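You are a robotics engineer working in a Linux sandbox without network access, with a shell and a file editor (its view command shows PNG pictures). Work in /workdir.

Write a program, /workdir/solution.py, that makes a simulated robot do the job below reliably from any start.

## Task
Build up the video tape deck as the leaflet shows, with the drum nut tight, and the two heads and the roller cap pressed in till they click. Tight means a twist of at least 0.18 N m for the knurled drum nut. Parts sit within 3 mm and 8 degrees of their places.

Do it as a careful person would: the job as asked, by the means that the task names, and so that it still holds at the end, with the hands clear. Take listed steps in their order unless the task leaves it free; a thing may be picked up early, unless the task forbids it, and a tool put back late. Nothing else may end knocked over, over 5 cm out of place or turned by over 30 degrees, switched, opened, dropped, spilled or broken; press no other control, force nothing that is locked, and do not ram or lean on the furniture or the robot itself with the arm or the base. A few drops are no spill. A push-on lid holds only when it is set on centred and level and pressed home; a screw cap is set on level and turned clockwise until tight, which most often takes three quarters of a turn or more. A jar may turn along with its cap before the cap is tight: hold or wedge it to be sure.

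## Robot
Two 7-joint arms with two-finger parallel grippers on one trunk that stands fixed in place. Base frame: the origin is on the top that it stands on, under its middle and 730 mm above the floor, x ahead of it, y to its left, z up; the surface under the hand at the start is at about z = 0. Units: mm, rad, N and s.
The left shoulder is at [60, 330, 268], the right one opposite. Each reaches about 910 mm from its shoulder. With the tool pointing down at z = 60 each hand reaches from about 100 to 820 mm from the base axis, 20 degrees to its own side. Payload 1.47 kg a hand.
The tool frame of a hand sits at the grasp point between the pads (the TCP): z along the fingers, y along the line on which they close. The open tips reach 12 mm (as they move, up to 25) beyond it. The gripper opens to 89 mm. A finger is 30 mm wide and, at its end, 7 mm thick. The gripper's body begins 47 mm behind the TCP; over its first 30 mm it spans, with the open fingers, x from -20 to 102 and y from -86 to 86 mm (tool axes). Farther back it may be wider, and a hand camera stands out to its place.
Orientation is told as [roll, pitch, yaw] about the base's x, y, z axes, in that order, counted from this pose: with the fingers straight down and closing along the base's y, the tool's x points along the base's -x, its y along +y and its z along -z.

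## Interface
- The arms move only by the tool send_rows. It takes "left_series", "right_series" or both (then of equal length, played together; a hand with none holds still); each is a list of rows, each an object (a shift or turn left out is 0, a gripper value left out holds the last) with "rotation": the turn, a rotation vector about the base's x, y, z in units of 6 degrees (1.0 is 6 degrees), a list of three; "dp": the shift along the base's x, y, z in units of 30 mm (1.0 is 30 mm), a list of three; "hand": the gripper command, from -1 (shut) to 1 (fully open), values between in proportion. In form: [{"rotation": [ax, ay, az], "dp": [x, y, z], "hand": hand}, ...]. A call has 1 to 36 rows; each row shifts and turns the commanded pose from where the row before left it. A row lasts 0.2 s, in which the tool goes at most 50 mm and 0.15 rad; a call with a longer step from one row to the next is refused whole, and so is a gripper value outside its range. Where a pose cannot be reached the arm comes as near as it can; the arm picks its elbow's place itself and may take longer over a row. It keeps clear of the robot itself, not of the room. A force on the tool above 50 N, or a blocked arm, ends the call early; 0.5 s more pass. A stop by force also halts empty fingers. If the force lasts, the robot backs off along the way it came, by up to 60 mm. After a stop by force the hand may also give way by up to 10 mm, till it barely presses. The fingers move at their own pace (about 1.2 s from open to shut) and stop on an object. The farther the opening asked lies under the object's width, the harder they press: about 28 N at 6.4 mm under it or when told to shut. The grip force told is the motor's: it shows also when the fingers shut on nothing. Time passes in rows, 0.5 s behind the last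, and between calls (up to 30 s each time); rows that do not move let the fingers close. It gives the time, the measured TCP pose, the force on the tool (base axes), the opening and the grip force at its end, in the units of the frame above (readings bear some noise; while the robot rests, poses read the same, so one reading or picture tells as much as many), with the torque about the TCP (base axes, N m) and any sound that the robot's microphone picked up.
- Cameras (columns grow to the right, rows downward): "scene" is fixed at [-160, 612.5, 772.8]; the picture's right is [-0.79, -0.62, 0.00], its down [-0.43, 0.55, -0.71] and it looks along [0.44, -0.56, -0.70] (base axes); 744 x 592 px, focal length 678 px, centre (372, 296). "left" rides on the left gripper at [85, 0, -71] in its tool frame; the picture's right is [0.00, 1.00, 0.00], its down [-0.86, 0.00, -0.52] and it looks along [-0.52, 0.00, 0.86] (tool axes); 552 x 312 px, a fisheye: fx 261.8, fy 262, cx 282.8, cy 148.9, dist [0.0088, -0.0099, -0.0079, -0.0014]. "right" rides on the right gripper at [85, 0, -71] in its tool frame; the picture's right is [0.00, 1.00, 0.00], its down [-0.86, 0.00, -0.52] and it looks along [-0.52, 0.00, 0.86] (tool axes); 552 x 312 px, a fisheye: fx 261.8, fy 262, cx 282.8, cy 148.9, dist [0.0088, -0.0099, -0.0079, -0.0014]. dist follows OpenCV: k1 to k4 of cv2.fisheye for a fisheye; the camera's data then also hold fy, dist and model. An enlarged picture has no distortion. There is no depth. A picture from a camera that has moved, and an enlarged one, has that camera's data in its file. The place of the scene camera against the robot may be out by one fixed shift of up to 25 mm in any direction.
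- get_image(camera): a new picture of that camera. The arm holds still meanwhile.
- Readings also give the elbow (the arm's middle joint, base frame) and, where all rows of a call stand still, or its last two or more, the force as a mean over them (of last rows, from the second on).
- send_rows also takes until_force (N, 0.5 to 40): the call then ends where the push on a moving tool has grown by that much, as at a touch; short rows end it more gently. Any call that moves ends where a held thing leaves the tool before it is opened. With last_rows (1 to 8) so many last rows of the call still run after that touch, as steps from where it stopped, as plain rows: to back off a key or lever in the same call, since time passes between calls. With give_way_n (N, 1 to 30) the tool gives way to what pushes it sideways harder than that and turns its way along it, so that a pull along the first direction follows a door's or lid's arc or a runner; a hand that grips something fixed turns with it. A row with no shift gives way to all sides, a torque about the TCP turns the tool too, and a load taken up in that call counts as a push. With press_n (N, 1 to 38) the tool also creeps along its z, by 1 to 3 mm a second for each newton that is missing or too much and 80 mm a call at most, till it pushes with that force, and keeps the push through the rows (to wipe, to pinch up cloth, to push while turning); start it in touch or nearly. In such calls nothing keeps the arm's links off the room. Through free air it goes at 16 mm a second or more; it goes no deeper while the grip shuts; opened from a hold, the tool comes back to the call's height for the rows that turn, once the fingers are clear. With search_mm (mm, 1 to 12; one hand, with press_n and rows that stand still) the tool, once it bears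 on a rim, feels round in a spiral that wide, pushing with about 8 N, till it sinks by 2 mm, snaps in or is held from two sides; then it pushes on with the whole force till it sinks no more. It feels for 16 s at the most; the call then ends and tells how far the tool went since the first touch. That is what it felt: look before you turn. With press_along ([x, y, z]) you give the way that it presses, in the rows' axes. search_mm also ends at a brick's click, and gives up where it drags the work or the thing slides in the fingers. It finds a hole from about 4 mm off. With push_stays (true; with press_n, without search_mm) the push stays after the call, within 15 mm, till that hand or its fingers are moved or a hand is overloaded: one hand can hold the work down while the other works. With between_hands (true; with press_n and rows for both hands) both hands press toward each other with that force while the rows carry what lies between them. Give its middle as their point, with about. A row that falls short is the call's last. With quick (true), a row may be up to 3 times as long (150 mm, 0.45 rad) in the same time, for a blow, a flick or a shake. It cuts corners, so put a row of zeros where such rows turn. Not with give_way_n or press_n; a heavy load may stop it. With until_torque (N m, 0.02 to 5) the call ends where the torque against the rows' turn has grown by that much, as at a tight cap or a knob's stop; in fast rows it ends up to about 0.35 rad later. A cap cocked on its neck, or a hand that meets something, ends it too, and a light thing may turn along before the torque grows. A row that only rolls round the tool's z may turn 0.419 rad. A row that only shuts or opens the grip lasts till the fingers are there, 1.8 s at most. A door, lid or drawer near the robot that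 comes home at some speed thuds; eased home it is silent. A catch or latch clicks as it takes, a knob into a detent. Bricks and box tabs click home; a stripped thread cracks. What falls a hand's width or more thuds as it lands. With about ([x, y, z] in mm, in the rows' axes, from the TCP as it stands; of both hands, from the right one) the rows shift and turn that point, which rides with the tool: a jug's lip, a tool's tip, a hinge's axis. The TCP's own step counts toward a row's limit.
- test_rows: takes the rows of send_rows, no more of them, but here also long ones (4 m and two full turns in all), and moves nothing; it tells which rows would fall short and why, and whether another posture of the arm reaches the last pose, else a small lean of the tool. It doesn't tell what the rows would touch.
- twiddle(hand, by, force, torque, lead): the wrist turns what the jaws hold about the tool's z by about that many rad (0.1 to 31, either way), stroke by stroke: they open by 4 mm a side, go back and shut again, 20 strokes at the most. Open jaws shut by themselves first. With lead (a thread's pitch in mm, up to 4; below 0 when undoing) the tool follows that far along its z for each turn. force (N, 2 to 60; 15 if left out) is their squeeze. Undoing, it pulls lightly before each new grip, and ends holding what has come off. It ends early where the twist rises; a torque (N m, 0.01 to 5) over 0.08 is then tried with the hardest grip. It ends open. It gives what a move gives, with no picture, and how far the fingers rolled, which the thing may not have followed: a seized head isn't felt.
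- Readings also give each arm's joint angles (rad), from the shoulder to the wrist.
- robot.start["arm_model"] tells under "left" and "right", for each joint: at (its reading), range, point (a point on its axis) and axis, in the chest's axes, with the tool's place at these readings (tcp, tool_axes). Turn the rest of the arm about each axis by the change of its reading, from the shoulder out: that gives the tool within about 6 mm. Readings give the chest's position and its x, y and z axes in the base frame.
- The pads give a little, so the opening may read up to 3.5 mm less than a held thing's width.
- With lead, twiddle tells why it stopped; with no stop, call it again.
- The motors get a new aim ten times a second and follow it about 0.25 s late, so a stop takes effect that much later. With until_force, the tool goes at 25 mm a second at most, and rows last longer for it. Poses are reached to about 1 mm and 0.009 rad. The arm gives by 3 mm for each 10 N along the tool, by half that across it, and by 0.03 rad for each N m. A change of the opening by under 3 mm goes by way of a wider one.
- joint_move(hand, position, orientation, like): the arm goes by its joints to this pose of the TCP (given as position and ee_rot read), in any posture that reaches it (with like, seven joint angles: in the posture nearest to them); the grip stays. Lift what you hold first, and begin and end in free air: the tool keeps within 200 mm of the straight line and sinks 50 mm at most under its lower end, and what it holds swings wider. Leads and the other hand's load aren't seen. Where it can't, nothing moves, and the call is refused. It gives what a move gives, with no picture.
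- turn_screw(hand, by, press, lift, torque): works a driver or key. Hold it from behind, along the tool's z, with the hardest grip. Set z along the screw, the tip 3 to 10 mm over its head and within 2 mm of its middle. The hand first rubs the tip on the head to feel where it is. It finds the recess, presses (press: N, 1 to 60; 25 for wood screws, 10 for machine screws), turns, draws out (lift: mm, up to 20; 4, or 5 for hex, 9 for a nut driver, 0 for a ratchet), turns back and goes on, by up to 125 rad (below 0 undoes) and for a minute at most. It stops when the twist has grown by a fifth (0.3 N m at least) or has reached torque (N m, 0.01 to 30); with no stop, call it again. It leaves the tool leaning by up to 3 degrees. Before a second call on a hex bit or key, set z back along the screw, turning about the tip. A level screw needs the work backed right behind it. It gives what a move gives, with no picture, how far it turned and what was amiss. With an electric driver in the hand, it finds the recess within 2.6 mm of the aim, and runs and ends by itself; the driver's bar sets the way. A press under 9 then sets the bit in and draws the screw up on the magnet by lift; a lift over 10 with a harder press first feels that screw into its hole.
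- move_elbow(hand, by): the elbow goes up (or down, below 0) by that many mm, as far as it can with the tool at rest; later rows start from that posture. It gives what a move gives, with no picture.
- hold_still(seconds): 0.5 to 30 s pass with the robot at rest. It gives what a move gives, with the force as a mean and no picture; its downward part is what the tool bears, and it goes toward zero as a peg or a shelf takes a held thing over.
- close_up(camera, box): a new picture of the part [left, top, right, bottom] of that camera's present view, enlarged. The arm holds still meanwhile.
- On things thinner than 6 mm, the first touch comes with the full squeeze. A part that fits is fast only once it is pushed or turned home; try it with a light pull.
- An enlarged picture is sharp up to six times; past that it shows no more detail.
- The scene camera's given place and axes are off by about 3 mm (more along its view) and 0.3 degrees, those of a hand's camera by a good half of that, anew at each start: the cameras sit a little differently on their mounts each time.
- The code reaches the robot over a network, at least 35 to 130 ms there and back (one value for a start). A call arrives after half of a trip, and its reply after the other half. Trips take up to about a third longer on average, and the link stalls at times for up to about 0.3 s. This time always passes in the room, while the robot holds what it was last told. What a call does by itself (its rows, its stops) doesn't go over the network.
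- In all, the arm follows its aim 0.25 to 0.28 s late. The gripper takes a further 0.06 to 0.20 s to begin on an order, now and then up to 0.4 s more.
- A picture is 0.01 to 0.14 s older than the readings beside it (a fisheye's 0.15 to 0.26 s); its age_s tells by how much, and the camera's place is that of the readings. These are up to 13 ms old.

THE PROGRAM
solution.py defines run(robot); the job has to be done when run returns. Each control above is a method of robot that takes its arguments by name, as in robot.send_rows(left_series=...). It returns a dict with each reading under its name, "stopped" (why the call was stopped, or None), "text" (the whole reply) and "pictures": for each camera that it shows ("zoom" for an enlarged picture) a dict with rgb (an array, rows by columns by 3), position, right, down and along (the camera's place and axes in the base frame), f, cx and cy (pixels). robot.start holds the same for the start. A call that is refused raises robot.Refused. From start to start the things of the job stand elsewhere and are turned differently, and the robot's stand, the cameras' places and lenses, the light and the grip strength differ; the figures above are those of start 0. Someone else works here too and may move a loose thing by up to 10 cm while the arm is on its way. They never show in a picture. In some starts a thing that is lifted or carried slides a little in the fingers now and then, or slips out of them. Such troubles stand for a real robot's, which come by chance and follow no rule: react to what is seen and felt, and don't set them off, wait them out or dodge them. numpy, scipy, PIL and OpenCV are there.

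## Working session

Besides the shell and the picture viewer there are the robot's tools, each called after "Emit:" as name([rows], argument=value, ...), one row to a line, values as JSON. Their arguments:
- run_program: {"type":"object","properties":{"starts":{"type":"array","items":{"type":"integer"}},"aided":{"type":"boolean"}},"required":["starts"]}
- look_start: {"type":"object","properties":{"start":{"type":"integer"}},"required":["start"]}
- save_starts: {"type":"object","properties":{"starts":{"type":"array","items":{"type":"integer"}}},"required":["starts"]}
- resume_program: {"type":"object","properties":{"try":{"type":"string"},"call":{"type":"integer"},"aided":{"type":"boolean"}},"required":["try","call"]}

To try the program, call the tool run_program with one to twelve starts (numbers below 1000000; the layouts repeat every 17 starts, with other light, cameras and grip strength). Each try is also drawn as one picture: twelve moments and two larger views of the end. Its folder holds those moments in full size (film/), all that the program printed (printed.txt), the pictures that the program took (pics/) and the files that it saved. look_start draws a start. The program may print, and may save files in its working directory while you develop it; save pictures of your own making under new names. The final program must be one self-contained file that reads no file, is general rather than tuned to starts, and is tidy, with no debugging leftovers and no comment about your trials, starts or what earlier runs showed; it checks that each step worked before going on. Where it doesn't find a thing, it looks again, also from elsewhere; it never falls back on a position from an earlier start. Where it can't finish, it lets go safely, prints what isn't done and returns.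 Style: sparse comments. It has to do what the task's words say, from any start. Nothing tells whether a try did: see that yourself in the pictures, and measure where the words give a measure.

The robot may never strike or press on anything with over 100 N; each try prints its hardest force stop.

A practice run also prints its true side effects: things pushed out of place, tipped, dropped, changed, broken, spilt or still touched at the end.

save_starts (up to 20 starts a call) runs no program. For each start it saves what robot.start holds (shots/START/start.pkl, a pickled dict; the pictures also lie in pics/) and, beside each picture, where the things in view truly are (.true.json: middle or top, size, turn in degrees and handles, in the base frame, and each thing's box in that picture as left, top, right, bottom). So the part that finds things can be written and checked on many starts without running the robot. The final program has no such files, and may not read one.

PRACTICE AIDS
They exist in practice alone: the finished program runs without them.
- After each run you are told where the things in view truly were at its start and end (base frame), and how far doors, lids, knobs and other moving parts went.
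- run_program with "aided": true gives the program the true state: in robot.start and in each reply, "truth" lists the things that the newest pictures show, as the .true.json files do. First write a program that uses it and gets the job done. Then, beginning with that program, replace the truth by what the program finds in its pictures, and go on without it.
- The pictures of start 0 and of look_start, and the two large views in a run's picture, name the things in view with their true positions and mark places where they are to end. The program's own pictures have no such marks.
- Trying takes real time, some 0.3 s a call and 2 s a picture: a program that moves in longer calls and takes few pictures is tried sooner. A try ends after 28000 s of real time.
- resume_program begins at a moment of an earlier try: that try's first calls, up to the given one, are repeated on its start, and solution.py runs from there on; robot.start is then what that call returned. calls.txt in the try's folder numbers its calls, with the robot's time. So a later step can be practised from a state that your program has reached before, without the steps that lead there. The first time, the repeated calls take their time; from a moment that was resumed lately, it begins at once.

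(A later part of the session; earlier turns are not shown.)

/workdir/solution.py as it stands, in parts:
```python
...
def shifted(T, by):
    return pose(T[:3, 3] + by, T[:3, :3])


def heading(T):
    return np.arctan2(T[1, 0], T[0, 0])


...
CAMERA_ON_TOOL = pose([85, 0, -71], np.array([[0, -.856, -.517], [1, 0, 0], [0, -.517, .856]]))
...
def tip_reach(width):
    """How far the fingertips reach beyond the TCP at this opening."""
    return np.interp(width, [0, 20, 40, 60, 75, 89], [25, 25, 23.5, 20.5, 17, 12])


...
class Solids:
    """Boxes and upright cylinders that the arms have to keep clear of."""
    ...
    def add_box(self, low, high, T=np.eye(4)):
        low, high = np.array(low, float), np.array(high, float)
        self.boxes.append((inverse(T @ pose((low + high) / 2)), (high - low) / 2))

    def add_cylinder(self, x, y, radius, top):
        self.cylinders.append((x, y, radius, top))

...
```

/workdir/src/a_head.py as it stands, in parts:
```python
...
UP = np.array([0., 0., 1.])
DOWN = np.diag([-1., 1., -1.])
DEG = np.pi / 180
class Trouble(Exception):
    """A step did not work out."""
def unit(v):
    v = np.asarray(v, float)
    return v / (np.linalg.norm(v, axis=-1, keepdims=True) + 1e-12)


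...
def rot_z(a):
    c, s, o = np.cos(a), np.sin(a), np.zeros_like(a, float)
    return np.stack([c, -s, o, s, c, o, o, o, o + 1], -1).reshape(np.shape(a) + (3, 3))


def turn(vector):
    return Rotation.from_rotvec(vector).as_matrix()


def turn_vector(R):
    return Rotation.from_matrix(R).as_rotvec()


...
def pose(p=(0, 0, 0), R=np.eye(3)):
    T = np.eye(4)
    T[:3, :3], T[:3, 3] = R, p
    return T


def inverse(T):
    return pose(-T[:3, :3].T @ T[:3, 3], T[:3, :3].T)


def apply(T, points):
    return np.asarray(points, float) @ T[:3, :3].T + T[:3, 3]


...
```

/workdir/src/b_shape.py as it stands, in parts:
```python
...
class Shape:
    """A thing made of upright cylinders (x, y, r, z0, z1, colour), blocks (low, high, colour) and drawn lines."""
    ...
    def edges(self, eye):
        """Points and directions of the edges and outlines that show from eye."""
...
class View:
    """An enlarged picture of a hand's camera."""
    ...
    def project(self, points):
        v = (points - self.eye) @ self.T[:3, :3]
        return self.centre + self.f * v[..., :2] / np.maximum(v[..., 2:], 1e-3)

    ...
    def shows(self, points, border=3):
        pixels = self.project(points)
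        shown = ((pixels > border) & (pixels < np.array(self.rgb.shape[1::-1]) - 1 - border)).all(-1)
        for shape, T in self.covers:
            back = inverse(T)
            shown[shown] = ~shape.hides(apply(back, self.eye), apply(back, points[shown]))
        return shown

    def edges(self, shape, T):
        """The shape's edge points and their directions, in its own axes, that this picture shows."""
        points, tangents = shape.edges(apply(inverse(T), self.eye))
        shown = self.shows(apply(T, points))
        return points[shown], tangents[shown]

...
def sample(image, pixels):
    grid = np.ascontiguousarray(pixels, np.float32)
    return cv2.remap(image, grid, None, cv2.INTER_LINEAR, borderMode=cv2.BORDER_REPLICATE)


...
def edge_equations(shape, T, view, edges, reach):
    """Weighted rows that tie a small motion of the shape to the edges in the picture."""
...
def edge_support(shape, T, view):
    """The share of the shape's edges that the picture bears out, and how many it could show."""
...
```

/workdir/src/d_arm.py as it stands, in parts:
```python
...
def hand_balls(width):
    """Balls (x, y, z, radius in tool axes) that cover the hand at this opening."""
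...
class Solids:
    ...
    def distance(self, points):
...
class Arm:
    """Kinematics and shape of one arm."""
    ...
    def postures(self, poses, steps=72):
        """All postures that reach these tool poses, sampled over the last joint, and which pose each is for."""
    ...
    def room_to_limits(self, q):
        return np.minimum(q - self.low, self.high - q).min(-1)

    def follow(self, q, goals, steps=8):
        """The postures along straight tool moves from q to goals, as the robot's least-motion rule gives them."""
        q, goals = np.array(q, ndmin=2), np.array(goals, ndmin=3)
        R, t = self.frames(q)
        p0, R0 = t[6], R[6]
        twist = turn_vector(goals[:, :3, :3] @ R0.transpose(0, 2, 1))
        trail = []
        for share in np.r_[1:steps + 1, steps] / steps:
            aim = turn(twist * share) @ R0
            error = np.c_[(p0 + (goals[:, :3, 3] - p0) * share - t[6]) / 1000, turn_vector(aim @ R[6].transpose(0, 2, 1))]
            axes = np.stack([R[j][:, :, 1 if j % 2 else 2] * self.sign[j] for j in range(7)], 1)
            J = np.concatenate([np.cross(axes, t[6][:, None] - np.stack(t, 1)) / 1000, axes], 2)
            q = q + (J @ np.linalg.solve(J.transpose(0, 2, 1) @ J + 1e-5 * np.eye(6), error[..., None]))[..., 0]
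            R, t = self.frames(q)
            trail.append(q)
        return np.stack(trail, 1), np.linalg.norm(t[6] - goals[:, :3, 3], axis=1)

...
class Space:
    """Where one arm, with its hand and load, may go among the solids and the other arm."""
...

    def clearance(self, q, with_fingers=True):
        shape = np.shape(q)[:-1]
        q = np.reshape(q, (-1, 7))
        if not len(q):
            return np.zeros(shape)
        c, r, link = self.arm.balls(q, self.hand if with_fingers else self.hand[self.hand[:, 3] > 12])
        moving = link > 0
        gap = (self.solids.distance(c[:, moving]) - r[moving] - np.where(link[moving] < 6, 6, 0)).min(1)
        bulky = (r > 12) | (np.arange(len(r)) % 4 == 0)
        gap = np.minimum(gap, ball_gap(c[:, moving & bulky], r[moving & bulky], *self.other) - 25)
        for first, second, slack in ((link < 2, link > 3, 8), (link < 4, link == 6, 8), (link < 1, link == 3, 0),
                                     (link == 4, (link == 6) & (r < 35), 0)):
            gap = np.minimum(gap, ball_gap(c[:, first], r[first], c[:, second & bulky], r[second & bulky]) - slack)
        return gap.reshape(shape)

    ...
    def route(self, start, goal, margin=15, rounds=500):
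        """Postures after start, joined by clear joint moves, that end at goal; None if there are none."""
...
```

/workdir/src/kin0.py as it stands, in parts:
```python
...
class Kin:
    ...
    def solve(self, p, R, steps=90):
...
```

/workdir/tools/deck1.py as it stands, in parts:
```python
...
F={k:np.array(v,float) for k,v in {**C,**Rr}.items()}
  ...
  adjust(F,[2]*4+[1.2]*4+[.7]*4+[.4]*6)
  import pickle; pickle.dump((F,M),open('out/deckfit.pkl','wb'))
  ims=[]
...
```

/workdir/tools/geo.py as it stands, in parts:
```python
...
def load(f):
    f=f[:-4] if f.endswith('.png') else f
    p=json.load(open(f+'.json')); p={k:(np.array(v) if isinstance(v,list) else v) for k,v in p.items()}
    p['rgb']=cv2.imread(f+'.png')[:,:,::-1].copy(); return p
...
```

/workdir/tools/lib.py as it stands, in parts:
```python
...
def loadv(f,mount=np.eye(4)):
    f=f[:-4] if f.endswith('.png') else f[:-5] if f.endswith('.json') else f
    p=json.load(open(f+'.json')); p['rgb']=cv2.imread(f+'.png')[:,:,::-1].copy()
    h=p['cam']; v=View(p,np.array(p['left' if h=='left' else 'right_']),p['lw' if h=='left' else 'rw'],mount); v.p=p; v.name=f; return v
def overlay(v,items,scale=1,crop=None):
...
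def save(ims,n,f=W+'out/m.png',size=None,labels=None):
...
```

View /workdir/out/m.png

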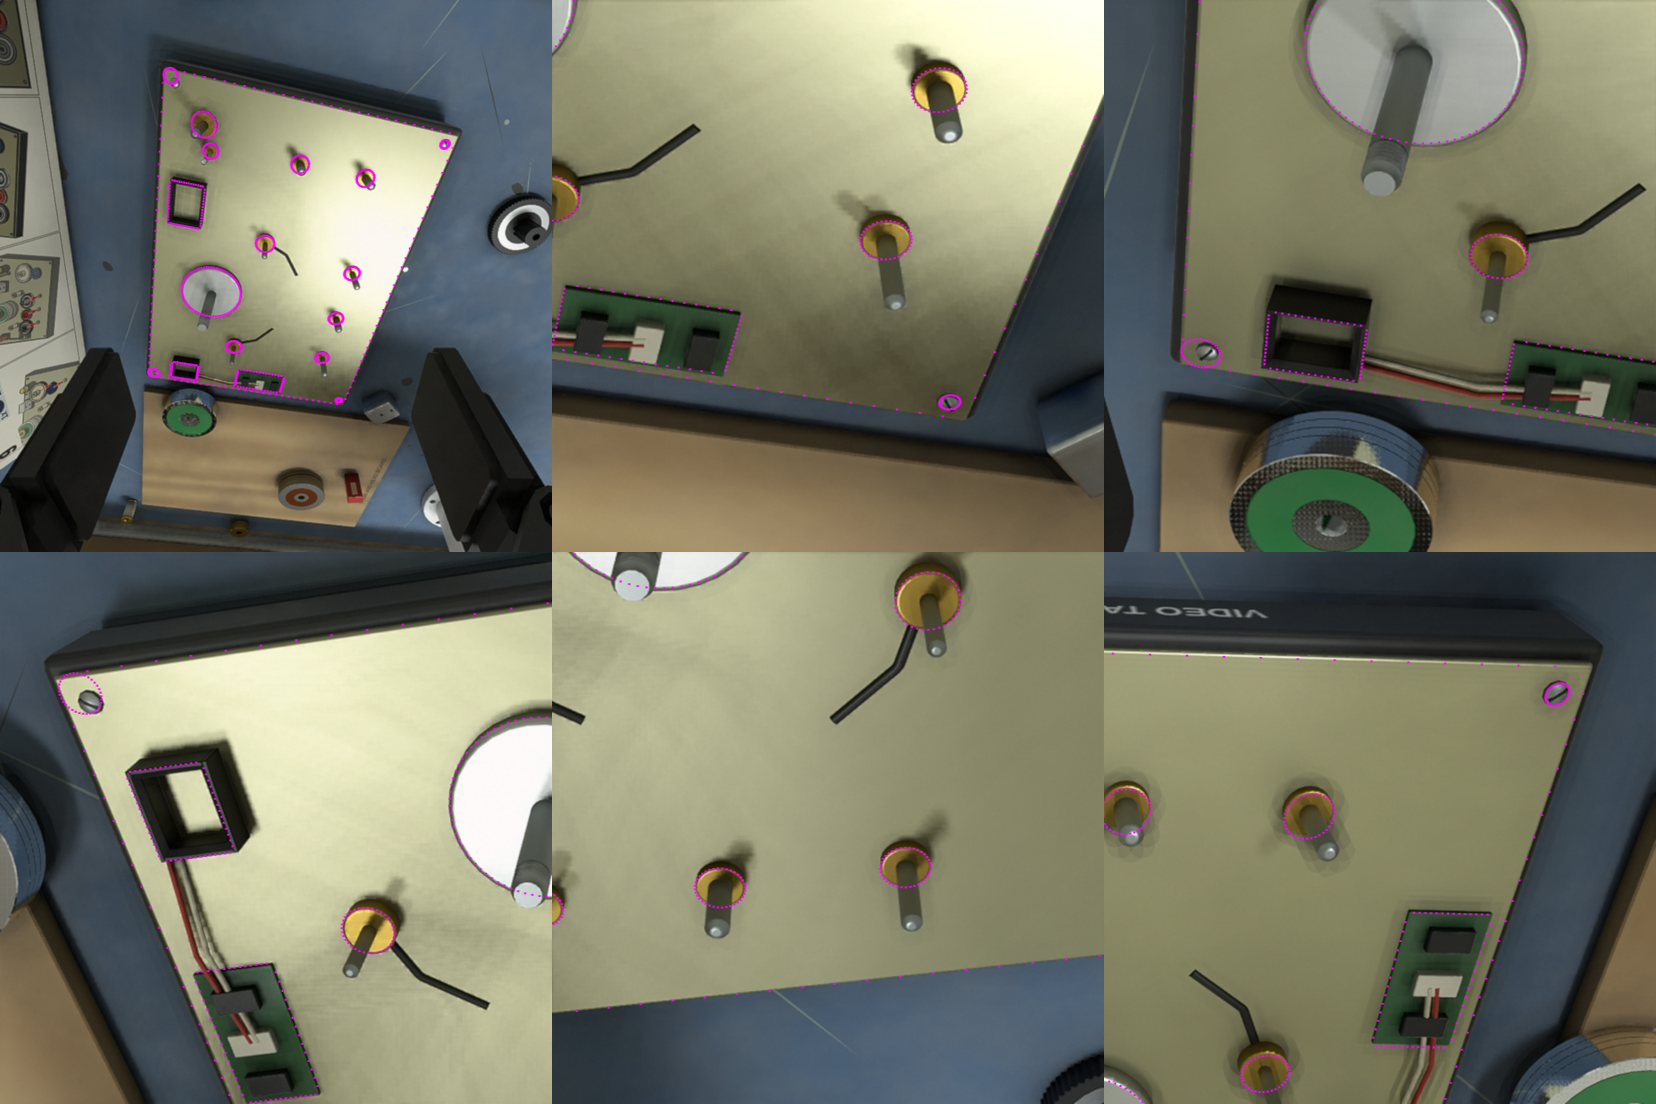

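```bash
cd /workdir; cat > tools/deck2.py <<'E'
__name__='x'
exec(open('/workdir/tools/deck1.py').read())
import pickle; F,M=pickle.load(open('out/deckfit.pkl','rb'))
for v in V: v.T=v.given@M
# side-on rectification of each post from the most oblique zoom
ims=[];lab=[]
for k in ['seat','g1','g2','pinch','capst','white','blue','grey','clutch','black']:
    X=apply(T,[*F[k][:2],55]); best=[]
    for v in V:
        if v.f>900 and v.shows(np.array([X+[0,0,25],X-[0,0,22]]),25).all(): best.append((unit(v.eye-X)[2],v))
    v=min(best,key=lambda b:b[0])[1]; d=unit((v.eye-X)*[1,1,0]); r=np.cross(UP,d)
    a,z=np.meshgrid(np.arange(-10,10,1/7),np.arange(90,25,-1/7)); P=X*[1,1,0]+a[...,None]*r+z[...,None]*UP
    im=sample(v.rgb,v.project(P)).copy()
    for zz in range(30,90,5): y=int((90-zz)*7); cv2.line(im,(0,y),(14,y),(255,0,255)); cv2.putText(im,str(zz),(15,y+4),0,.33,(255,0,255))
    for aa in range(-4,5): cv2.line(im,(70+7*aa,440),(70+7*aa,455),(255,0,255))
    ims.append(im); lab.append(k+' %.0f'%np.degrees(np.arcsin(unit(v.eye-X)[2])))
save(ims,10,labels=lab)
ims=[]
for k,c in (('erase',(-109,63)),('sound',(49.5,75))):
  for z in (33,42.5):
    X=apply(T,[*c,z]); v=max([v for v in V if v.f>900 and v.shows(X[None],60)[0]],key=lambda v:unit(v.eye-X)[2])
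    a,b=np.meshgrid(np.arange(-22,22,1/8),np.arange(18,-18,-1/8)); P=apply(T,np.stack([a+c[0],b+c[1],0*a+z],-1))
    im=(255*(sample(v.rgb,v.project(P))/255)**.55).astype(np.uint8)
    for aa in range(-20,21,5): cv2.line(im,(176+8*aa,0),(176+8*aa,12),(255,0,255)); cv2.line(im,(0,144+8*aa),(12,144+8*aa),(255,0,255))
    ims.append(im)
save(ims,4,'out/m2.png')
a=cv2.imread('out/m.png');b=cv2.imread('out/m2.png'); cv2.imwrite('out/m.png',np.vstack([a,b[:,:a.shape[1]]]))
E
time python3 tools/deck2.py
```

```text
real	0m1.449s
user	0m1.397s
sys	0m0.235s
```

View /workdir/out/m.png

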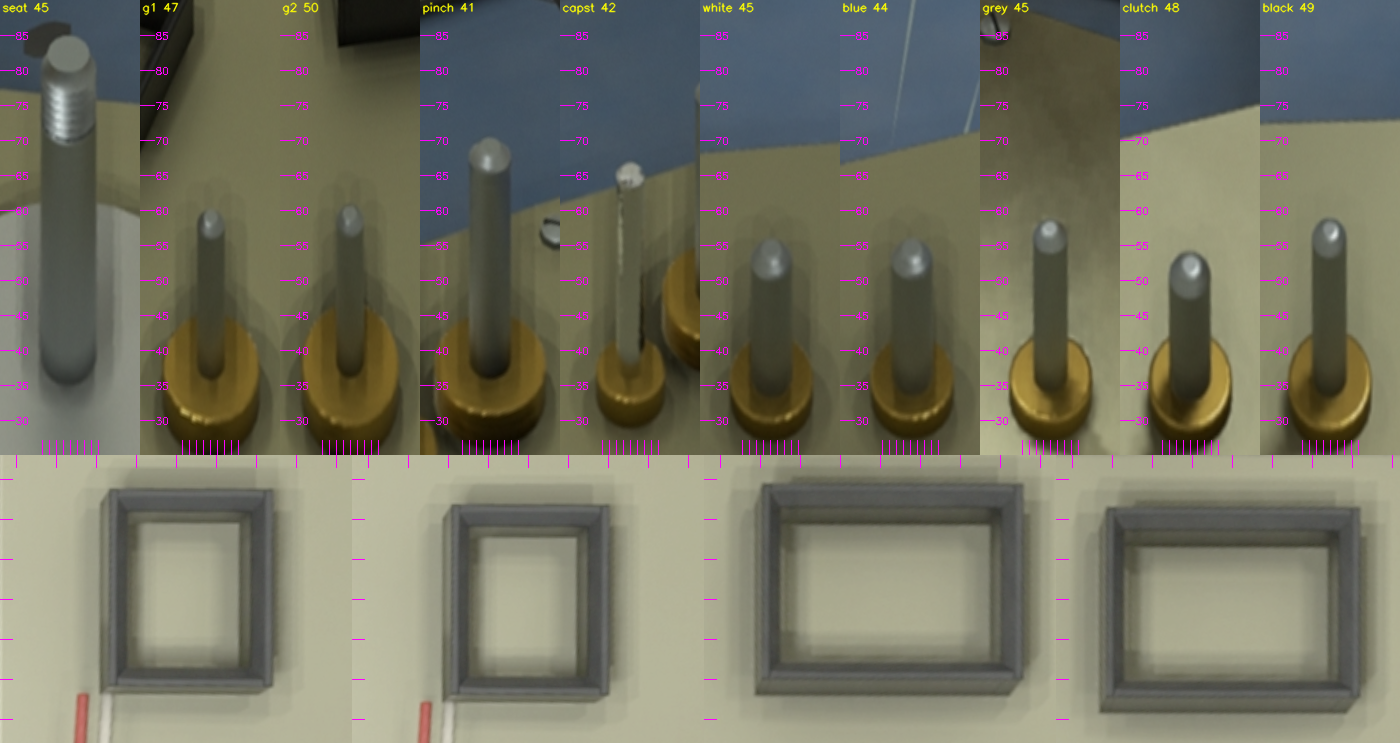

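```bash
cd /workdir; cat > src/c_model.py <<'E'
# ---------------------------------------------------------------- the deck and its parts

PLATE = 34.
POSTS = {  # x, y, radius and top of the collar, radius and top of the post
    'drum': (-22, 48, 24, 39, 4, 83), 'left guide': (-74, 22, 7, 39, 2, 60), 'right guide': (30, 14, 7, 39, 2, 60),
    'pinch': (104, 68, 8, 39, 3, 70), 'capstan': (88.4, 62, 5, 38, 1.75, 66), 'large gear': (92, 2, 6, 37, 3, 56),
    'small gear': (92, -44, 6, 37, 3, 56), 'grey reel': (-72, -58, 6, 37, 2.5, 58), 'clutch': (-27, -58, 6, 37, 3, 54),
    'black reel': (18, -58, 6, 37, 2.5, 58)}
SOCKETS = {'erase': (-108.3, 62, 7.2, 9.2), 'sound': (50, 74, 13.2, 9.2)}
SOCKET_TOP = 43.5


def deck_shape():
    rounds = [(x, y, r, PLATE, top, 'brass') for x, y, r, top, _, _ in POSTS.values()]
    rounds += [(x, y, r, foot, top - 1.5, 'steel') for x, y, _, foot, r, top in POSTS.values()]
    blocks = [((-130.7, -95.7, PLATE - .8), (130.7, 95.7, PLATE), 'plate'),
              ((-126.2, -30.3, PLATE + .3), (-103.9, 14, PLATE + 1.1), 'green')]
    for x, y, a, b in SOCKETS.values():
        for s in (-1, 1):
            x0, x1 = sorted((x + s * a, x + s * (a + 2.5)))
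            y0, y1 = sorted((y + s * b, y + s * (b + 2.5)))
            blocks += [((x0, y - b - 2.5, PLATE), (x1, y + b + 2.5, SOCKET_TOP), 'black'),
                       ((x - a - 2.5, y0, PLATE), (x + a + 2.5, y1, SOCKET_TOP), 'black')]
    return Shape(rounds, blocks, gap=3)


def turned(body, tops=(), ends=()):
    """A round part: stacked (radius, z0, z1, colour), rings (radius, z, colour) on top faces and on both ends."""
    height = max(b[2] for b in body)
    rings = list(tops) + [(r, z, colour) for r, colour in ends for z in (0, height)]
    painted = [(r, z, z + .01 * (k + 1), colour) if z else (r, -.01 * (k + 1), 0, colour)
               for k, (r, z, colour) in enumerate(rings)]
    return Shape([(0, 0, *b) for b in list(body) + painted], gap=.9 + body[0][0] / 25)


def head(x, y, colour, marks):
    return Shape(blocks=[((-x, -y, 0), (x, y, 30), colour)] + marks, gap=1.3)


SHAPES = {
    'red erase head': head(7, 9, 'red', []),
    'silver sound head': head(13, 9, 'steel', []),
    'dull lower drum': turned([(29, 0, 18, 'steel')], [(20, 18, 'orange'), (9, 18, 'steel')], [(4.5, 'hole')]),
    'green-topped head drum': turned([(29, 0, 16, 'mirror')], [(24, 16, 'green'), (11, 16, 'mirror')], [(4.5, 'hole')]),
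    'knurled drum nut': turned([(13.2, 0, 14, 'brass')], [], [(4.2, 'hole')]),
    'rubber pinch roller': turned([(10.7, 0, 22, 'black')], [], [(5.3, 'brass'), (3.3, 'hole')]),
    'yellow roller cap': turned([(8, 0, 11, 'yellow'), (7, 11, 11.85, 'yellow')]),
    'white guide roller': turned([(7.5, 0, 2.5, 'brass'), (6.5, 2.5, 22.5, 'white'), (7.5, 22.5, 25, 'brass')], [], [(3, 'hole')]),
    'large white gear': turned([(27.5, 0, 8, 'ivory'), (8, 8, 20, 'ivory')], [(22, 8, 'ivory')], [(3.3, 'hole')]),
    'small blue gear': turned([(16.5, 0, 8, 'blue'), (8, 8, 20, 'blue')], [(11, 8, 'blue')], [(3.3, 'hole')]),
    'orange clutch wheel': turned([(19, 0, 8, 'black'), (8, 8, 20, 'orange')], [(14, 8, 'orange')], [(3.3, 'hole')]),
    'grey reel table': turned([(25, 0, 8, 'grey'), (9, 8, 26, 'grey')], [(20, 8, 'white'), (14, 8, 'grey')], [(2.8, 'hole')]),
    'black reel table': turned([(25, 0, 8, 'black'), (9, 8, 26, 'black')], [(20, 8, 'white'), (14, 8, 'black')], [(2.8, 'hole')])}
DECK = deck_shape()


E
cat > tools/parts1.py <<'E'
exec(open('/workdir/tools/lib.py').read())
import pickle; F,M=pickle.load(open('out/deckfit.pkl','rb'))
ims=[]
for i in (41,42,43,44,46,48,52,53,54,56,57,59,60):
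    v=loadv('runs/006_start12/p%03d'%i); 
    if v.p['cam']=='left': v.T=v.given@M
    t=min([t for t in v.p['truth'] if t['name']==v.p['tag']],key=lambda t:np.linalg.norm(v.project(np.array(t['centre']))-276)); print(i,t)
    sh=SHAPES[t['name']]; h=t['size'][2]; T=pose(np.array(t['centre'])-[0,0,h/2],rot_z(t['yaw']*DEG))
    if t['tilt']==0: T=fit(sh,T,[v],[3,3,3,.001,.001,.1],(3,3,2,2,1.5,1,.6,.4,.3))
    c=(t['centre'],np.linalg.norm(t['size'][1:])*1.25)
    ims.append(overlay(v,[(sh,T)] if t['tilt']==0 else [],1,c))
save(ims,5,size=330)
E
time python3 tools/parts1.py
```

```text
41 {'name': 'dull lower drum', 'centre': [295.0, 323.0, 18.0], 'size': [58.0, 58.0, 18.0], 'yaw': 12.0, 'tilt': 0, 'foot_top_z': [9.0, 27.0]}
42 {'name': 'green-topped head drum', 'centre': [441.0, 204.0, 17.0], 'size': [58.0, 58.0, 16.0], 'yaw': -114.0, 'tilt': 0, 'foot_top_z': [9.0, 25.0]}
43 {'name': 'white guide roller', 'centre': [513.0, 419.0, 13.0], 'size': [15.0, 15.0, 25.0], 'yaw': 30.0, 'tilt': 0, 'foot_top_z': [0.0, 25.0]}
44 {'name': 'knurled drum nut', 'centre': [360.0, 448.0, 7.0], 'size': [27.0, 26.0, 14.0], 'yaw': 107.0, 'tilt': 0, 'foot_top_z': [0.0, 14.0]}
46 {'name': 'red erase head', 'centre': [236.0, 296.0, 24.0], 'size': [14.0, 18.0, 30.0], 'yaw': 104.0, 'tilt': 0, 'foot_top_z': [9.0, 39.0]}
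48 {'name': 'silver sound head', 'centre': [237.0, 169.0, 9.0], 'size': [26.0, 18.0, 30.0], 'yaw': 136.0, 'tilt': 90, 'foot_top_z': [0.0, 18.0]}
52 {'name': 'large white gear', 'centre': [438.0, -313.0, 19.0], 'size': [55.0, 55.0, 20.0], 'yaw': 36.0, 'tilt': 0, 'foot_top_z': [9.0, 29.0]}
53 {'name': 'small blue gear', 'centre': [297.0, -411.0, 19.0], 'size': [33.0, 33.0, 20.0], 'yaw': 173.0, 'tilt': 0, 'foot_top_z': [9.0, 29.0]}
54 {'name': 'grey reel table', 'centre': [225.0, -372.0, 22.0], 'size': [50.0, 50.0, 26.0], 'yaw': 142.0, 'tilt': 0, 'foot_top_z': [9.0, 35.0]}
56 {'name': 'black reel table', 'centre': [187.0, -55.0, 13.0], 'size': [50.0, 50.0, 26.0], 'yaw': 46.0, 'tilt': 0, 'foot_top_z': [0.0, 26.0]}
57 {'name': 'orange clutch wheel', 'centre': [476.0, -218.0, 16.0], 'size': [38.0, 38.0, 20.0], 'yaw': 44.0, 'tilt': 20, 'foot_top_z': [-3.0, 35.0]}
59 {'name': 'rubber pinch roller', 'centre': [203.0, -240.0, 10.0], 'size': [22.0, 21.0, 22.0], 'yaw': -97.0, 'tilt': 90, 'foot_top_z': [-4.0, 25.0]}
60 {'name': 'yellow roller cap', 'centre': [354.0, -414.0, 15.0], 'size': [16.0, 16.0, 12.0], 'yaw': 2.0, 'tilt': 0, 'foot_top_z': [9.0, 21.0]}
real	0m1.328s
user	0m1.320s
sys	0m0.109s
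```

View /workdir/out/m.png

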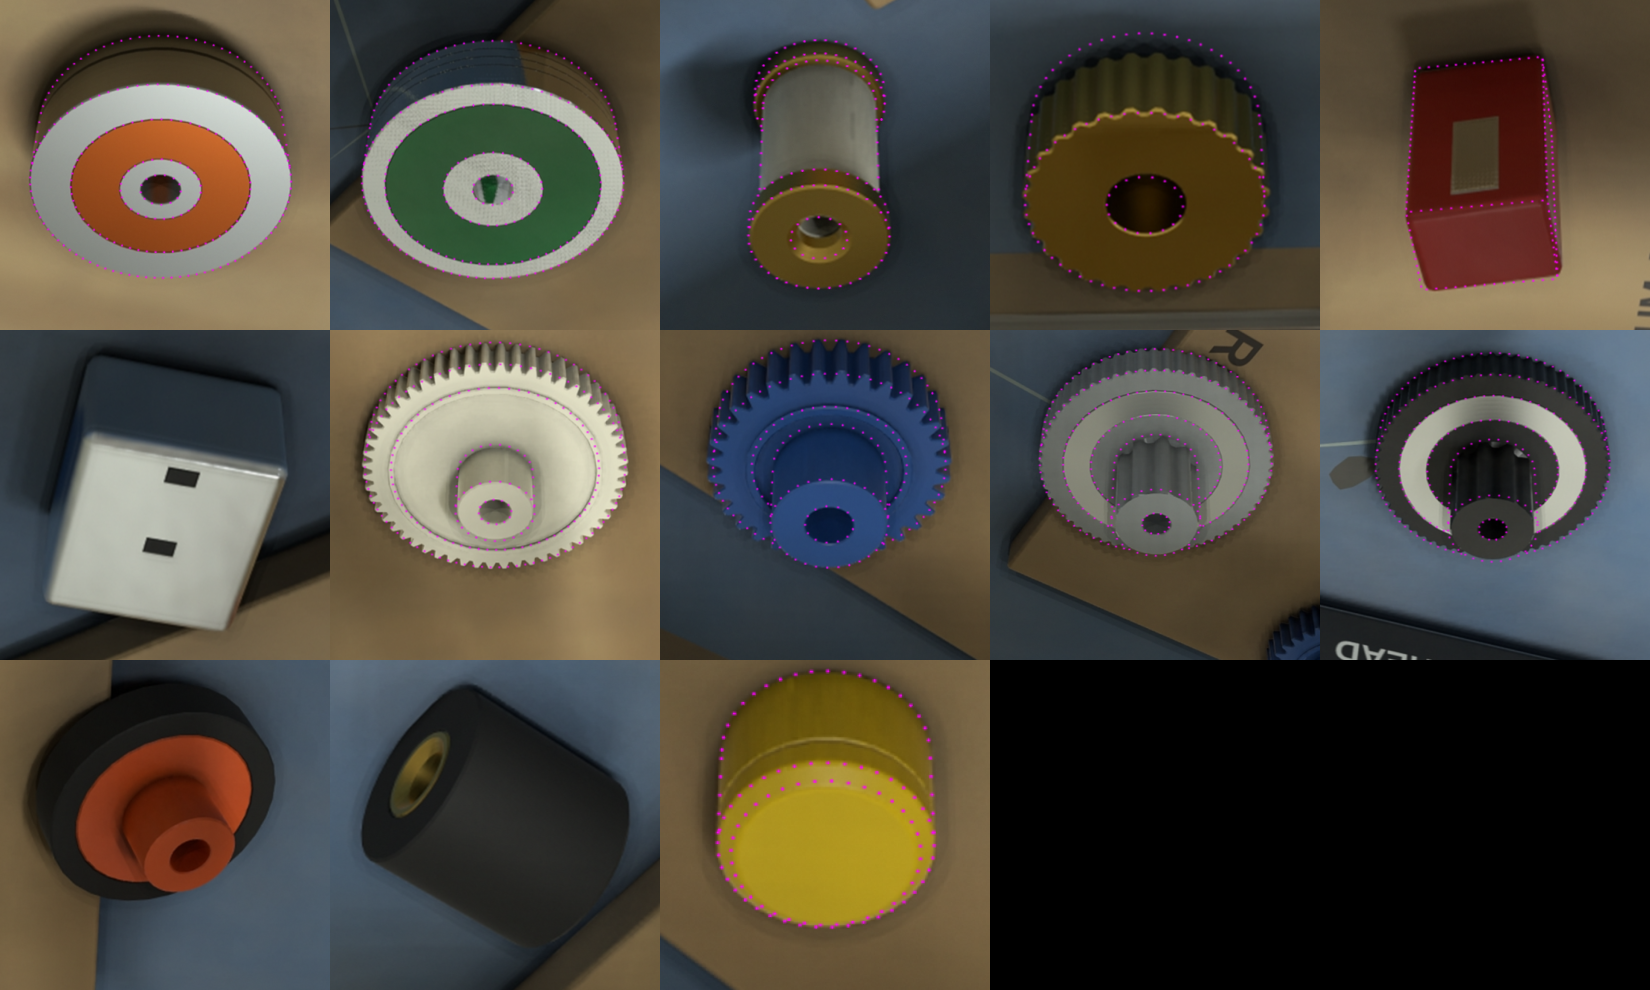

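```bash
cd /workdir; mkdir -p dev; git init -q 2>/dev/null; git mv -k src/dev_explore.py dev/ 2>/dev/null; mv src/dev_explore.py src/base0.py src/kin0.py dev/ 2>/dev/null
python3 - <<'E'
s=open('/workdir/src/d_arm.py').read()
s=s.replace('''    def clearance(self, q, with_fingers=True):''','''    def clearance(self, q):''').replace('''self.arm.balls(q, self.hand if with_fingers else self.hand[self.hand[:, 3] > 12])''','''self.arm.balls(q, self.hand)''')
open('/workdir/src/d_arm.py','w').write(s)
E
cat > src/e_hand.py <<'E'
# ---------------------------------------------------------------- moving a hand

SAFE_HEIGHT = 92.


def viewer(target, distance, azimuth, elevation):
    """The tool pose from which the camera sees target, along this direction, a little above its own axis."""
    flat = np.array([np.cos(azimuth), np.sin(azimuth), 0])
    ahead = flat * np.cos(elevation) - UP * np.sin(elevation)
    right = np.cross(flat, UP)
    R = np.c_[right, np.cross(ahead, right), ahead] @ turn([-8 * DEG, 0, 0])
    return pose(target - distance * ahead, R) @ inverse(CAMERA_ON_TOOL)


class Hand:
    """One arm with its gripper and camera."""

    def __init__(self, cell, side):
        self.cell, self.side = cell, side
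        self.arm = Arm(side, cell.reading)
        self.lens = cell.reading['pictures'][side]
        self.mount = np.eye(4)
        self.load = np.zeros((0, 4))
        self.other = None

    def read(self, name):
        return np.array(self.cell.reading[f'{self.side}_{name}'], float)

    @property
    def q(self):
        return self.read('joint angles')

    @property
    def width(self):
        return float(self.read('width'))

    @property
    def tool(self):
        return pose(self.read('position'), Rotation.from_euler('xyz', self.read('ee_rot')).as_matrix() @ DOWN)

    def balls(self):
        return np.vstack([hand_balls(self.width), self.load])

    def space(self, solids, balls):
        centres, radii, _ = self.other.arm.balls(self.other.q, self.other.balls())
        return Space(self.arm, balls, solids, (centres[0][radii > 12], radii[radii > 12]))

    def send(self, rows, **options):
        return self.cell.command('send_rows', **{self.side + '_series': rows}, **options)

    def grip(self, width):
        return self.send([{'hand': float(np.clip(width / 44.5 - 1, -1, 1))}, {}])

    def glide(self, goal, step=20., **options):
        """Moves the tool straight to goal, step mm to a row, and gives the last reply."""
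        now = self.tool
        shift, twist = goal[:3, 3] - now[:3, 3], turn_vector(goal[:3, :3] @ now[:3, :3].T)
        count = int(max(np.linalg.norm(shift) / step, np.linalg.norm(twist) / .08)) + 1
        rows = [{'dp': (shift / count / 30).tolist(), 'rotation': (twist / count / (6 * DEG)).tolist()}] * count
        for first in range(0, count, 36):
            reply = self.send(rows[first:first + 36], **options)
            if reply['stopped']:
                break
        return reply

    def settle(self, goal):
        """Brings the tool to goal as exactly as the arm allows."""
        for _ in range(3):
            miss = inverse(self.tool) @ goal
            if np.linalg.norm(miss[:3, 3]) < .35 and np.linalg.norm(turn_vector(miss[:3, :3])) < .006:
                break
            if self.glide(goal, 8)['stopped']:
                raise Trouble('the hand was stopped on its way')

    def options(self, paths, costs, solids, balls, most=40):
        """(cost, path number, posture at its first pose) for straight paths that the arm can follow, best first."""
        chosen = np.argsort(costs)[:most]
        chosen = chosen[np.isfinite(costs[chosen])]
        if not len(chosen):
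            return []
        q, index = self.arm.postures(paths[chosen, -1], 40)
        index = chosen[index]
        cost = costs[index] + .25 * np.linalg.norm(q - self.q, axis=1) + self.arm.strain(q)
        keep = np.argsort(cost)[:900]
        space = self.space(solids, balls)
        gap = space.clearance(q[keep])
        order = np.argsort(cost[keep] + crowding(gap))[:min(60, (gap > 3).sum())]
        q, index, gap = q[keep][order], index[keep][order], gap[order]
        strain = self.arm.strain(q)
        for leg in range(paths.shape[1] - 2, -1, -1):
            if len(q):
                trail, miss = self.arm.follow(q, paths[index, leg], 5)
                gap = np.where(miss < .5, np.minimum(gap, space.clearance(trail[:, :5]).min(1)), -1)
                strain = np.maximum(strain, self.arm.strain(trail).max(1))
                q = trail[:, -1]
        cost = costs[index] + .25 * np.linalg.norm(q - self.q, axis=1) + strain + crowding(gap)
        return [(cost[k], index[k], q[k]) for k in np.argsort(cost) if np.isfinite(cost[k])]

    def travel(self, options):
        """Takes the arm through free air to the first of the options that it can get to; gives its path number."""
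        space = self.space(self.cell.room.solids(SAFE_HEIGHT), self.balls())
        for _, index, goal in [o for o in options if space.clearance(o[2]) > 1][:5]:
            try:
                for q in space.route(self.q, goal) or ():
                    T = self.arm.tool(q)
                    angles = Rotation.from_matrix(T[:3, :3] @ DOWN).as_euler('xyz')
                    if self.cell.command('joint_move', hand=self.side, position=T[:3, 3].tolist(),
                                         orientation=angles.tolist(), like=q.tolist())['stopped']:
                        raise Trouble('the arm was stopped on its way')
                    if q is goal:
                        return index
            except self.cell.robot.Refused:
                continue
        raise Trouble(f'the {self.side} arm finds no free way')

    def free_options(self, poses, costs=None):
        solids, balls, poses = self.cell.room.solids(SAFE_HEIGHT), self.balls(), np.array(poses)
        costs = np.zeros(len(poses)) if costs is None else np.array(costs, float)
        return self.options(poses[:, None], costs + crowding(hand_gap(solids, balls, poses)), solids, balls)

    def look(self, target, size):
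        """An enlarged picture, about size mm across, around target."""
        v = apply(inverse(self.tool @ CAMERA_ON_TOOL), target)
        lens, aside = self.lens, np.hypot(v[0], v[1]) + 1e-9
        frame = np.array(np.shape(lens['rgb'])[1::-1], float)
        half = np.clip(np.arctan2(size / 2, np.linalg.norm(v)) * lens['f'], 30, frame[1] / 2)
        middle = np.array([lens['cx'], lens['cy']]) + lens['f'] * np.arctan2(aside, v[2]) * v[:2] / aside
        middle = np.clip(middle, half, frame - half)
        reply = self.cell.robot.close_up(camera=self.side, box=np.r_[middle - half, middle + half].tolist())
        return View(reply['pictures']['zoom'], self.tool, self.width, self.mount)


def hand_gap(solids, balls, poses):
    """The least gap between the solids and the balls of a hand at each of these poses."""
    centres = balls[:, :3] @ poses[:, :3, :3].transpose(0, 2, 1) + poses[:, None, :3, 3]
    return (solids.distance(centres) - balls[:, 3]).min(1)


def crowding(gap):
    return np.where(gap > 3, np.maximum(35 - gap, 0) ** 2 / 400, np.inf)


E
python3 - <<'E'
s=open('/workdir/src/d_arm.py').read()
s=s.replace('''    def follow(self''','''    def strain(self, q):
        """A cost that grows near the joints' limits and near postures in which the arm steers badly."""
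        room = self.room_to_limits(q)
        stiff = np.maximum(.35 - abs(q[..., 1]), 0) + np.maximum(.35 - abs(np.sin(q[..., 5])), 0)
        return np.where(room > .1, 5 * np.maximum(.45 - room, 0) + 2 * stiff + 3 * np.maximum(q[..., 3] - 2.5, 0), np.inf)

    def follow(self''')
open('/workdir/src/d_arm.py','w').write(s)
E
python3 - <<'E'
import pickle,json
st=pickle.load(open('/workdir/shots/4/start.pkl','rb')); print(st['arm_model']['right']['range'], st.keys())
import glob
for s in (4,9):
  seen={}
  for f in glob.glob('/workdir/shots/%d/**/*.true.json'%s,recursive=True):
    d=json.load(open(f)); d=d if isinstance(d,list) else d.get('things',d)
    for t in d: seen[t['name'],tuple(t['centre'])]=t
  print(s,[(k[0][-12:],*map(int,k[1]),t['yaw'],t['tilt']) for k,t in seen.items()])
E
```

```text
[[-3.05433, 3.05433], [-2.02458, 2.05949], [-3.05433, 3.05433], [-0.05236, 3.15905], [-3.05433, 3.05433], [-1.65806, 3.10669], [-3.05433, 3.05433]] dict_keys(['stopped', 'text', 'time', 'left_position', 'left_ee_rot', 'left_force', 'left_ft_torque', 'left_width', 'left_finger_force', 'left_joint angles', 'left_elbow', 'right_position', 'right_ee_rot', 'right_force', 'right_ft_torque', 'right_width', 'right_finger_force', 'right_joint angles', 'right_elbow', 'chest position', 'chest axes', 'head pan, tilt', 'pictures', 'arm_model'])
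4 [('eo tape deck', 394, 14, 42, -82.0, 0), ('e white gear', 415, -224, 19, 139.0, 0), ('ll blue gear', 211, -337, 19, 71.0, 0), ('y reel table', 488, -424, 20, -149.0, 19), ('k reel table', 367, -311, 22, -109.0, 0), ('clutch wheel', 321, -177, 17, 57.0, 25), ('l lower drum', 249, 235, 18, -164.0, 0), ('ed head drum', 421, 435, 13, 40.0, 10), ('guide roller', 333, 296, 22, -170.0, 0), ('guide roller', 318, 381, 22, 12.0, 0), ('pinch roller', 180, 2, 11, 157.0, 0), ('led drum nut', 580, 267, 7, -179.0, 0), ('d erase head', 240, 342, 24, 38.0, 0), ('r sound head', 274, 436, 15, -155.0, 0), ('w roller cap', 243, -204, 15, 112.0, 0), ('deck leaflet', 650, -11, 133, -89.0, 0)]
9 [('eo tape deck', 335, -8, 42, -12.0, 0), ('e white gear', 512, -245, 17, 84.0, 15), ('ll blue gear', 496, -321, 19, -145.0, 0), ('y reel table', 420, -182, 21, 102.0, 21), ('k reel table', 431, -282, 22, -169.0, 0), ('clutch wheel', 214, -272, 19, 104.0, 0), ('l lower drum', 214, 234, 18, -149.0, 0), ('ed head drum', 557, 305, 8, 85.0, 0), ('guide roller', 267, 341, 22, 155.0, 0), ('guide roller', 416, 321, 22, -81.0, 0), ('pinch roller', 338, -167, 11, 115.0, 0), ('led drum nut', 326, 224, 16, -84.0, 0), ('d erase head', 212, 387, 24, 25.0, 0), ('r sound head', 431, 234, 24, 87.0, 0), ('w roller cap', 237, -446, 6, -28.0, 0), ('parts carton', 343, 563, 343, 170.0, 0)]
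```

```bash
cd /workdir; df -h . | tail -1; du -sh runs/*; ls runs/006_start12 | tail -8; ls runs/006_start12/pics | head -12; ls runs/006_start12/pics | wc -l; head -c 600 runs/006_start12/calls.txt; cat runs/006_start12/pics/$(ls runs/006_start12/pics | grep zoom.json | head -1); python3 -c "
import pickle
print(pickle.load(open('shots/4/start.pkl','rb'))['text'][:1500])"
```

```text
/dev/vda        252G  1.6G   80G   2% /
11M	runs/002_start11
8.2M	runs/003_start11
4.9M	runs/004_start11
15M	runs/005_start4
44M	runs/006_start12
p058.png
p059.json
p059.png
p060.json
p060.png
pics
printed.txt
solution.py
000_left.json
000_left.png
000_right.json
000_right.png
000_scene.json
000_scene.png
003_scene.json
003_scene.png
004_left.json
004_left.png
005_right.json
005_right.png
134
1 1.8 s joint_move
2 3.4 s joint_move
3 3.4 s get_image
4 3.5 s get_image
5 3.6 s get_image
6 9.9 s joint_move
7 10.0 s get_image
8 10.0 s close_up
9 10.1 s close_up
10 10.2 s close_up
11 10.2 s close_up
12 10.3 s close_up
13 10.4 s close_up
14 10.5 s close_up
15 13.3 s joint_move
16 13.3 s get_image
17 13.4 s close_up
18 13.5 s close_up
19 13.6 s close_up
20 13.6 s close_up
21 13.7 s close_up
22 13.8 s close_up
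23 13.9 s close_up
24 15.9 s joint_move
25 15.9 s get_image
26 16.0 s close_up
27 16.1 s close_up
28 16.1 s close_up
29 16.2 s close_up
30 16.3 s close_up
31 16.4 s close_up
32 16.4 s {"position": [369.4, 9.1, 363.6], "right": [-0.1756, 0.9844, 0.0002], "down": [0.9839, 0.1755, 0.0346], "along": [0.034, 0.0063, -0.9994], "f": 436.7, "cx": 274.8, "cy": 276.0, "age_s": 0.227}time: 0.0
left_position: [468.4, 320.8, 263.3]
left_ee_rot: [0.0, 0.0, 0.0]
left_force: [-0.6, 0.1, -0.8]
left_ft_torque: [0.0, 0.02, 0.0]
left_width: 88.7
left_finger_force: 0.0
left_joint angles: [-1.112, -0.445, 0.977, 2.161, 0.384, 1.264, 2.836]
left_elbow: [53.9, 219.7, 545.2]
right_position: [451.1, -103.2, 252.8]
right_ee_rot: [0.0, 0.0, 0.0]
right_force: [-0.3, 0.7, -0.3]
right_ft_torque: [0.0, 0.0, -0.01]
right_width: 88.7
right_finger_force: 0.1
right_joint angles: [0.531, -0.073, -0.003, 2.051, 0.0, 1.164, -2.616]
right_elbow: [85.7, -313.4, 564.4]
chest position: [-0.1, 0.0, 268.0]
chest axes: [[1.0, -0.0004, 0.0], [0.0004, 1.0, 0.0], [0.0, 0.0, 1.0]]
head pan, tilt: [-0.054, 1.03]
```

```bash
cd /workdir; python3 - <<'E'
s=open('/workdir/src/e_hand.py').read()
s=s.replace('''        v = apply(inverse(self.tool @ CAMERA_ON_TOOL), target)
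''','''        self.cell.rest()
        v = apply(inverse(self.tool @ CAMERA_ON_TOOL), target)
''')
open('/workdir/src/e_hand.py','w').write(s)
E
cat > dev/x_cell0.py <<'E'
class Room:
    def __init__(self):
        self.left, self.right, self.far = 455., -500., 720.
        self.leaflet = pose((605, -20, 0))
        self.leaflet_reach = 260
        self.boards = []

    def solids(self, floor=0.):
        solids, big = Solids(), 2000
        solids.add_box((-big, -big, -100), (big, big, floor))
        solids.add_box((-big, -big, 0), (big, self.right, big))
        solids.add_box((-big, self.left, 0), (big, big, 400))
        solids.add_box((self.far, -big, 0), (big, big, big))
        solids.add_box((-70, -35, 0), (92, 35, 115))
        solids.add_box((-300, -40, 0), (25, 40, 1200))
        solids.add_cylinder(0, 0, 55, 60)
        for y in (-330, 330):
            solids.add_cylinder(60, y, 64, 25)
        for front, top in ((-97, 70), (-75, 135), (-52, 200), (-30, 268)):
            solids.add_box((front, -self.leaflet_reach, 0), (97, self.leaflet_reach, top), self.leaflet)
        return solids


class Cell:
    def __init__(self, robot):
        self.robot, self.reading, self.resting = robot, robot.start, False
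        self.room = Room()
        self.hands = [Hand(self, 'left'), Hand(self, 'right')]
        self.hands[0].other, self.hands[1].other = self.hands[::-1]

    def command(self, name, **arguments):
        self.reading, self.resting = getattr(self.robot, name)(**arguments), name == 'hold_still'
        return self.reading

    def rest(self):
        if not self.resting:
            self.command('hold_still', seconds=.5)

    def park(self, hand):
        s = np.sign(hand.arm.shoulder[1])
        poses = [pose((x, s * y, 520), rot_z(a) @ DOWN) for x, y in ((230, 380), (300, 350)) for a in np.arange(8) * np.pi / 4]
        hand.travel(hand.free_options(poses))

    def tile(self, hand, x, y):
        target = np.array([x, y, 10.])
        turns = np.arange(4) * np.pi / 2
        poses = [viewer(target, d, a, e * DEG) for d, e in ((400, 90), (430, 80), (470, 72)) for a in turns]
        hand.travel(hand.free_options(poses, np.repeat([0, 1, 2], 4)))
        return hand.look(target, 380)

    def calibrate(self, hand, deck):
        views = []
        for k in range(4):
            target = apply(deck, [0, 0, PLATE])
            choices = [(k * np.pi / 2 + da * DEG, e * DEG, abs(da) / 20 + abs(e - 62) / 10) for da in (0, -20, 20, -40, 40) for e in (62, 72, 82, 95)]
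            hand.travel(hand.free_options([viewer(target, 270, a, e) for a, e, _ in choices], [c[2] for c in choices]))
            views.append(hand.look(target, 300))
        deck, hand.mount = fit_mount(deck, views)
        return deck, views


def fit_mount(deck, views):
    """The deck's pose and the camera's true seat on its mount, from views of the deck from several sides."""
    mount = np.eye(4)
    slack = np.array([50, 50, .02, 1e-4, 1e-4, 1, 2, 2, 3, .004, .004, .004])
    for reach in (4, 4, 3, 3, 2, 2, 1.5, 1, .7, .5, .4, .3, .3):
        rows, sides = [np.diag(1 / slack)], [-np.r_[np.zeros(6), mount[:3, 3], turn_vector(mount[:3, :3])] / slack]
        for view in views:
            view.T = view.given @ mount
            a, b, points = edge_equations(DECK, deck, view, view.edges(DECK, deck), reach)
            pull = a[:, :3] @ view.T[:3, :3]
            rows.append(np.c_[a, -pull, -np.cross(apply(inverse(view.T), points), pull)])
            sides.append(b)
        a = np.vstack(rows)
        step = np.linalg.solve(a.T @ a, a.T @ np.concatenate(sides))
        deck = pose([*(deck[:2, 3] + step[:2]), 0], rot_z(heading(deck) + step[5]))
        mount = mount @ pose(step[6:9], turn(step[9:]))
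    for view in views:
        view.T = view.given @ mount
    return deck, mount
E
cat > dev/z_log.py <<'E'

import json, sys, time as _time, traceback
np.set_printoptions(precision=2, suppress=True, linewidth=220)
_LOG = open('log.txt', 'w')
def log(*a):
    print(*a, file=_LOG, flush=True)
class Logged:
    def __init__(s, robot):
        s.r, s.start, s.Refused, s.n, s.k, s.last, s.truth = robot, robot.start, robot.Refused, 0, 0, robot.start, {}
        s.take(robot.start)
    def take(s, r):
        for name in {t['name'] for t in r.get('truth') or []}:
            new = [t for t in r['truth'] if t['name'] == name]
            old = [t for t in s.truth.get(name, []) if 'guide' in name and len(new) < 2 and np.linalg.norm(np.subtract(t['centre'], new[0]['centre'])) > 5]
            s.truth[name] = (new + old[:1])
    def __getattr__(s, name):
        def call(**k):
            s.n += 1
            brief = {a: (len(v) if 'series' in a else np.round(v, 2).tolist() if isinstance(v, (list, float)) else v) for a, v in k.items() if a not in ('like', 'orientation', 'box')}
            try: r = getattr(s.r, name)(**k)
            except s.Refused as e:
                s.n -= 1; log('   REFUSED', name, brief, e); raise
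            s.take(r)
            if name in ('close_up', 'get_image'):
                p = dict(list(r['pictures'].values())[0]); f = 'p%03d' % s.k; s.k += 1
                cv2.imwrite(f + '.png', p.pop('rgb')[:, :, ::-1], [cv2.IMWRITE_PNG_COMPRESSION, 1])
                T = {h: pose(s.last[h + '_position'], Rotation.from_euler('xyz', s.last[h + '_ee_rot']).as_matrix() @ DOWN) for h in ('left', 'right')}
                p.update(cam=k['camera'], left=T['left'], right_=T['right'], lw=s.last['left_width'], rw=s.last['right_width'], truth=r.get('truth'), call=s.n, note=getattr(s, 'note', None) if 'note' in s.__dict__ else None)
                json.dump({a: (v.tolist() if isinstance(v, np.ndarray) else v) for a, v in p.items()}, open(f + '.json', 'w'))
                log('  #%d %s %s' % (s.n, f, k['camera']))
            else:
                s.last = r; h = k.get('hand') or ('left' if 'left_series' in k else 'right' if 'right_series' in k else None)
                extra = [l for l in r['text'].split('\n') if not l.startswith(('left_', 'right_', 'time:', 'chest', 'head pan', 'hardest')) and 'joints allow' not in l and l.strip()]
                if h: log('  #%d %.0fs %s %s -> %s F%s M%s w%.1f g%.0f %s' % (s.n, r['time'], name, ' '.join('%s=%s' % x for x in brief.items()), r[h + '_position'], r[h + '_force'], r[h + '_ft_torque'], r[h + '_width'], r[h + '_finger_force'], ' | '.join(extra)))
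                elif extra: log('  #%d' % s.n, ' | '.join(extra))
            return r
        return call
E
cat > dev/y_exp1.py <<'E'
def run(robot):
    robot = Logged(robot); cell = Cell(robot); L, R = cell.hands
    try: experiment(robot, cell, L, R)
    except Exception: print(traceback.format_exc()[-900:])
def true_pose(robot, name, k=0):
    t = robot.truth[name][k]; return pose(np.array(t['centre']) - [0, 0, t['size'][2] / 2], rot_z(t['yaw'] * DEG))
def experiment(robot, cell, L, R):
    t0=_time.time()
    for hand in (R, L): cell.park(hand)
    for hand, s in ((R, -1), (L, 1)):
        for x, y in ((185, 345), (185, 110), (480, 110), (480, 345)): cell.tile(hand, x, s * y)
        deck = true_pose(robot, 'video tape deck'); deck[2, 3] = 0
        deck, views = cell.calibrate(hand, deck)
        print(hand.side, deck[:3, 3], heading(deck) / DEG, hand.mount[:3, 3], turn_vector(hand.mount[:3, :3]) / DEG, [round(edge_support(DECK, deck, v)[0], 2) for v in views], _time.time()-t0)
        if s < 0: cell.park(hand)
    hand = L; spot = apply(deck, [-5, -15, PLATE])
    yaws = np.arange(2) * np.pi + heading(deck) + np.pi / 2
    hand.travel(hand.free_options([pose(spot + [0, 0, 100], rot_z(a) @ DOWN) for a in yaws]))
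    T = hand.tool
    for w in (0, 15, 28, 45, 60, 75):
        hand.grip(w); cell.rest()
        G = pose(spot + [0, 0, tip_reach(w) + 8], T[:3, :3]); hand.glide(G); log('miss', hand.tool[:3, 3] - G[:3, 3], turn_vector(hand.tool[:3, :3] @ G[:3, :3].T) / DEG); cell.rest(); log('miss', hand.tool[:3, 3] - G[:3, 3])
        hand.settle(G); log('settled', hand.tool[:3, 3] - G[:3, 3], turn_vector(hand.tool[:3, :3] @ G[:3, :3].T) / DEG)
        hand.glide(shifted(G, [0, 0, -16]), .5, until_force=3); cell.rest()
        print('touch', w, hand.width, hand.tool[2, 3] - PLATE, hand.read('force'))
        hand.glide(shifted(G, [0, 0, 5]))
    hand.glide(T)
E
cat > tools/build.sh <<'E'
#!/bin/bash
# build.sh files... : sources + given dev files -> solution.py
cd /workdir; cat src/*.py "$@" > solution.py; python3 -m py_compile solution.py
E
chmod +x tools/build.sh; tools/build.sh dev/x_cell0.py dev/z_log.py dev/y_exp1.py
```

```text
(no output)
```

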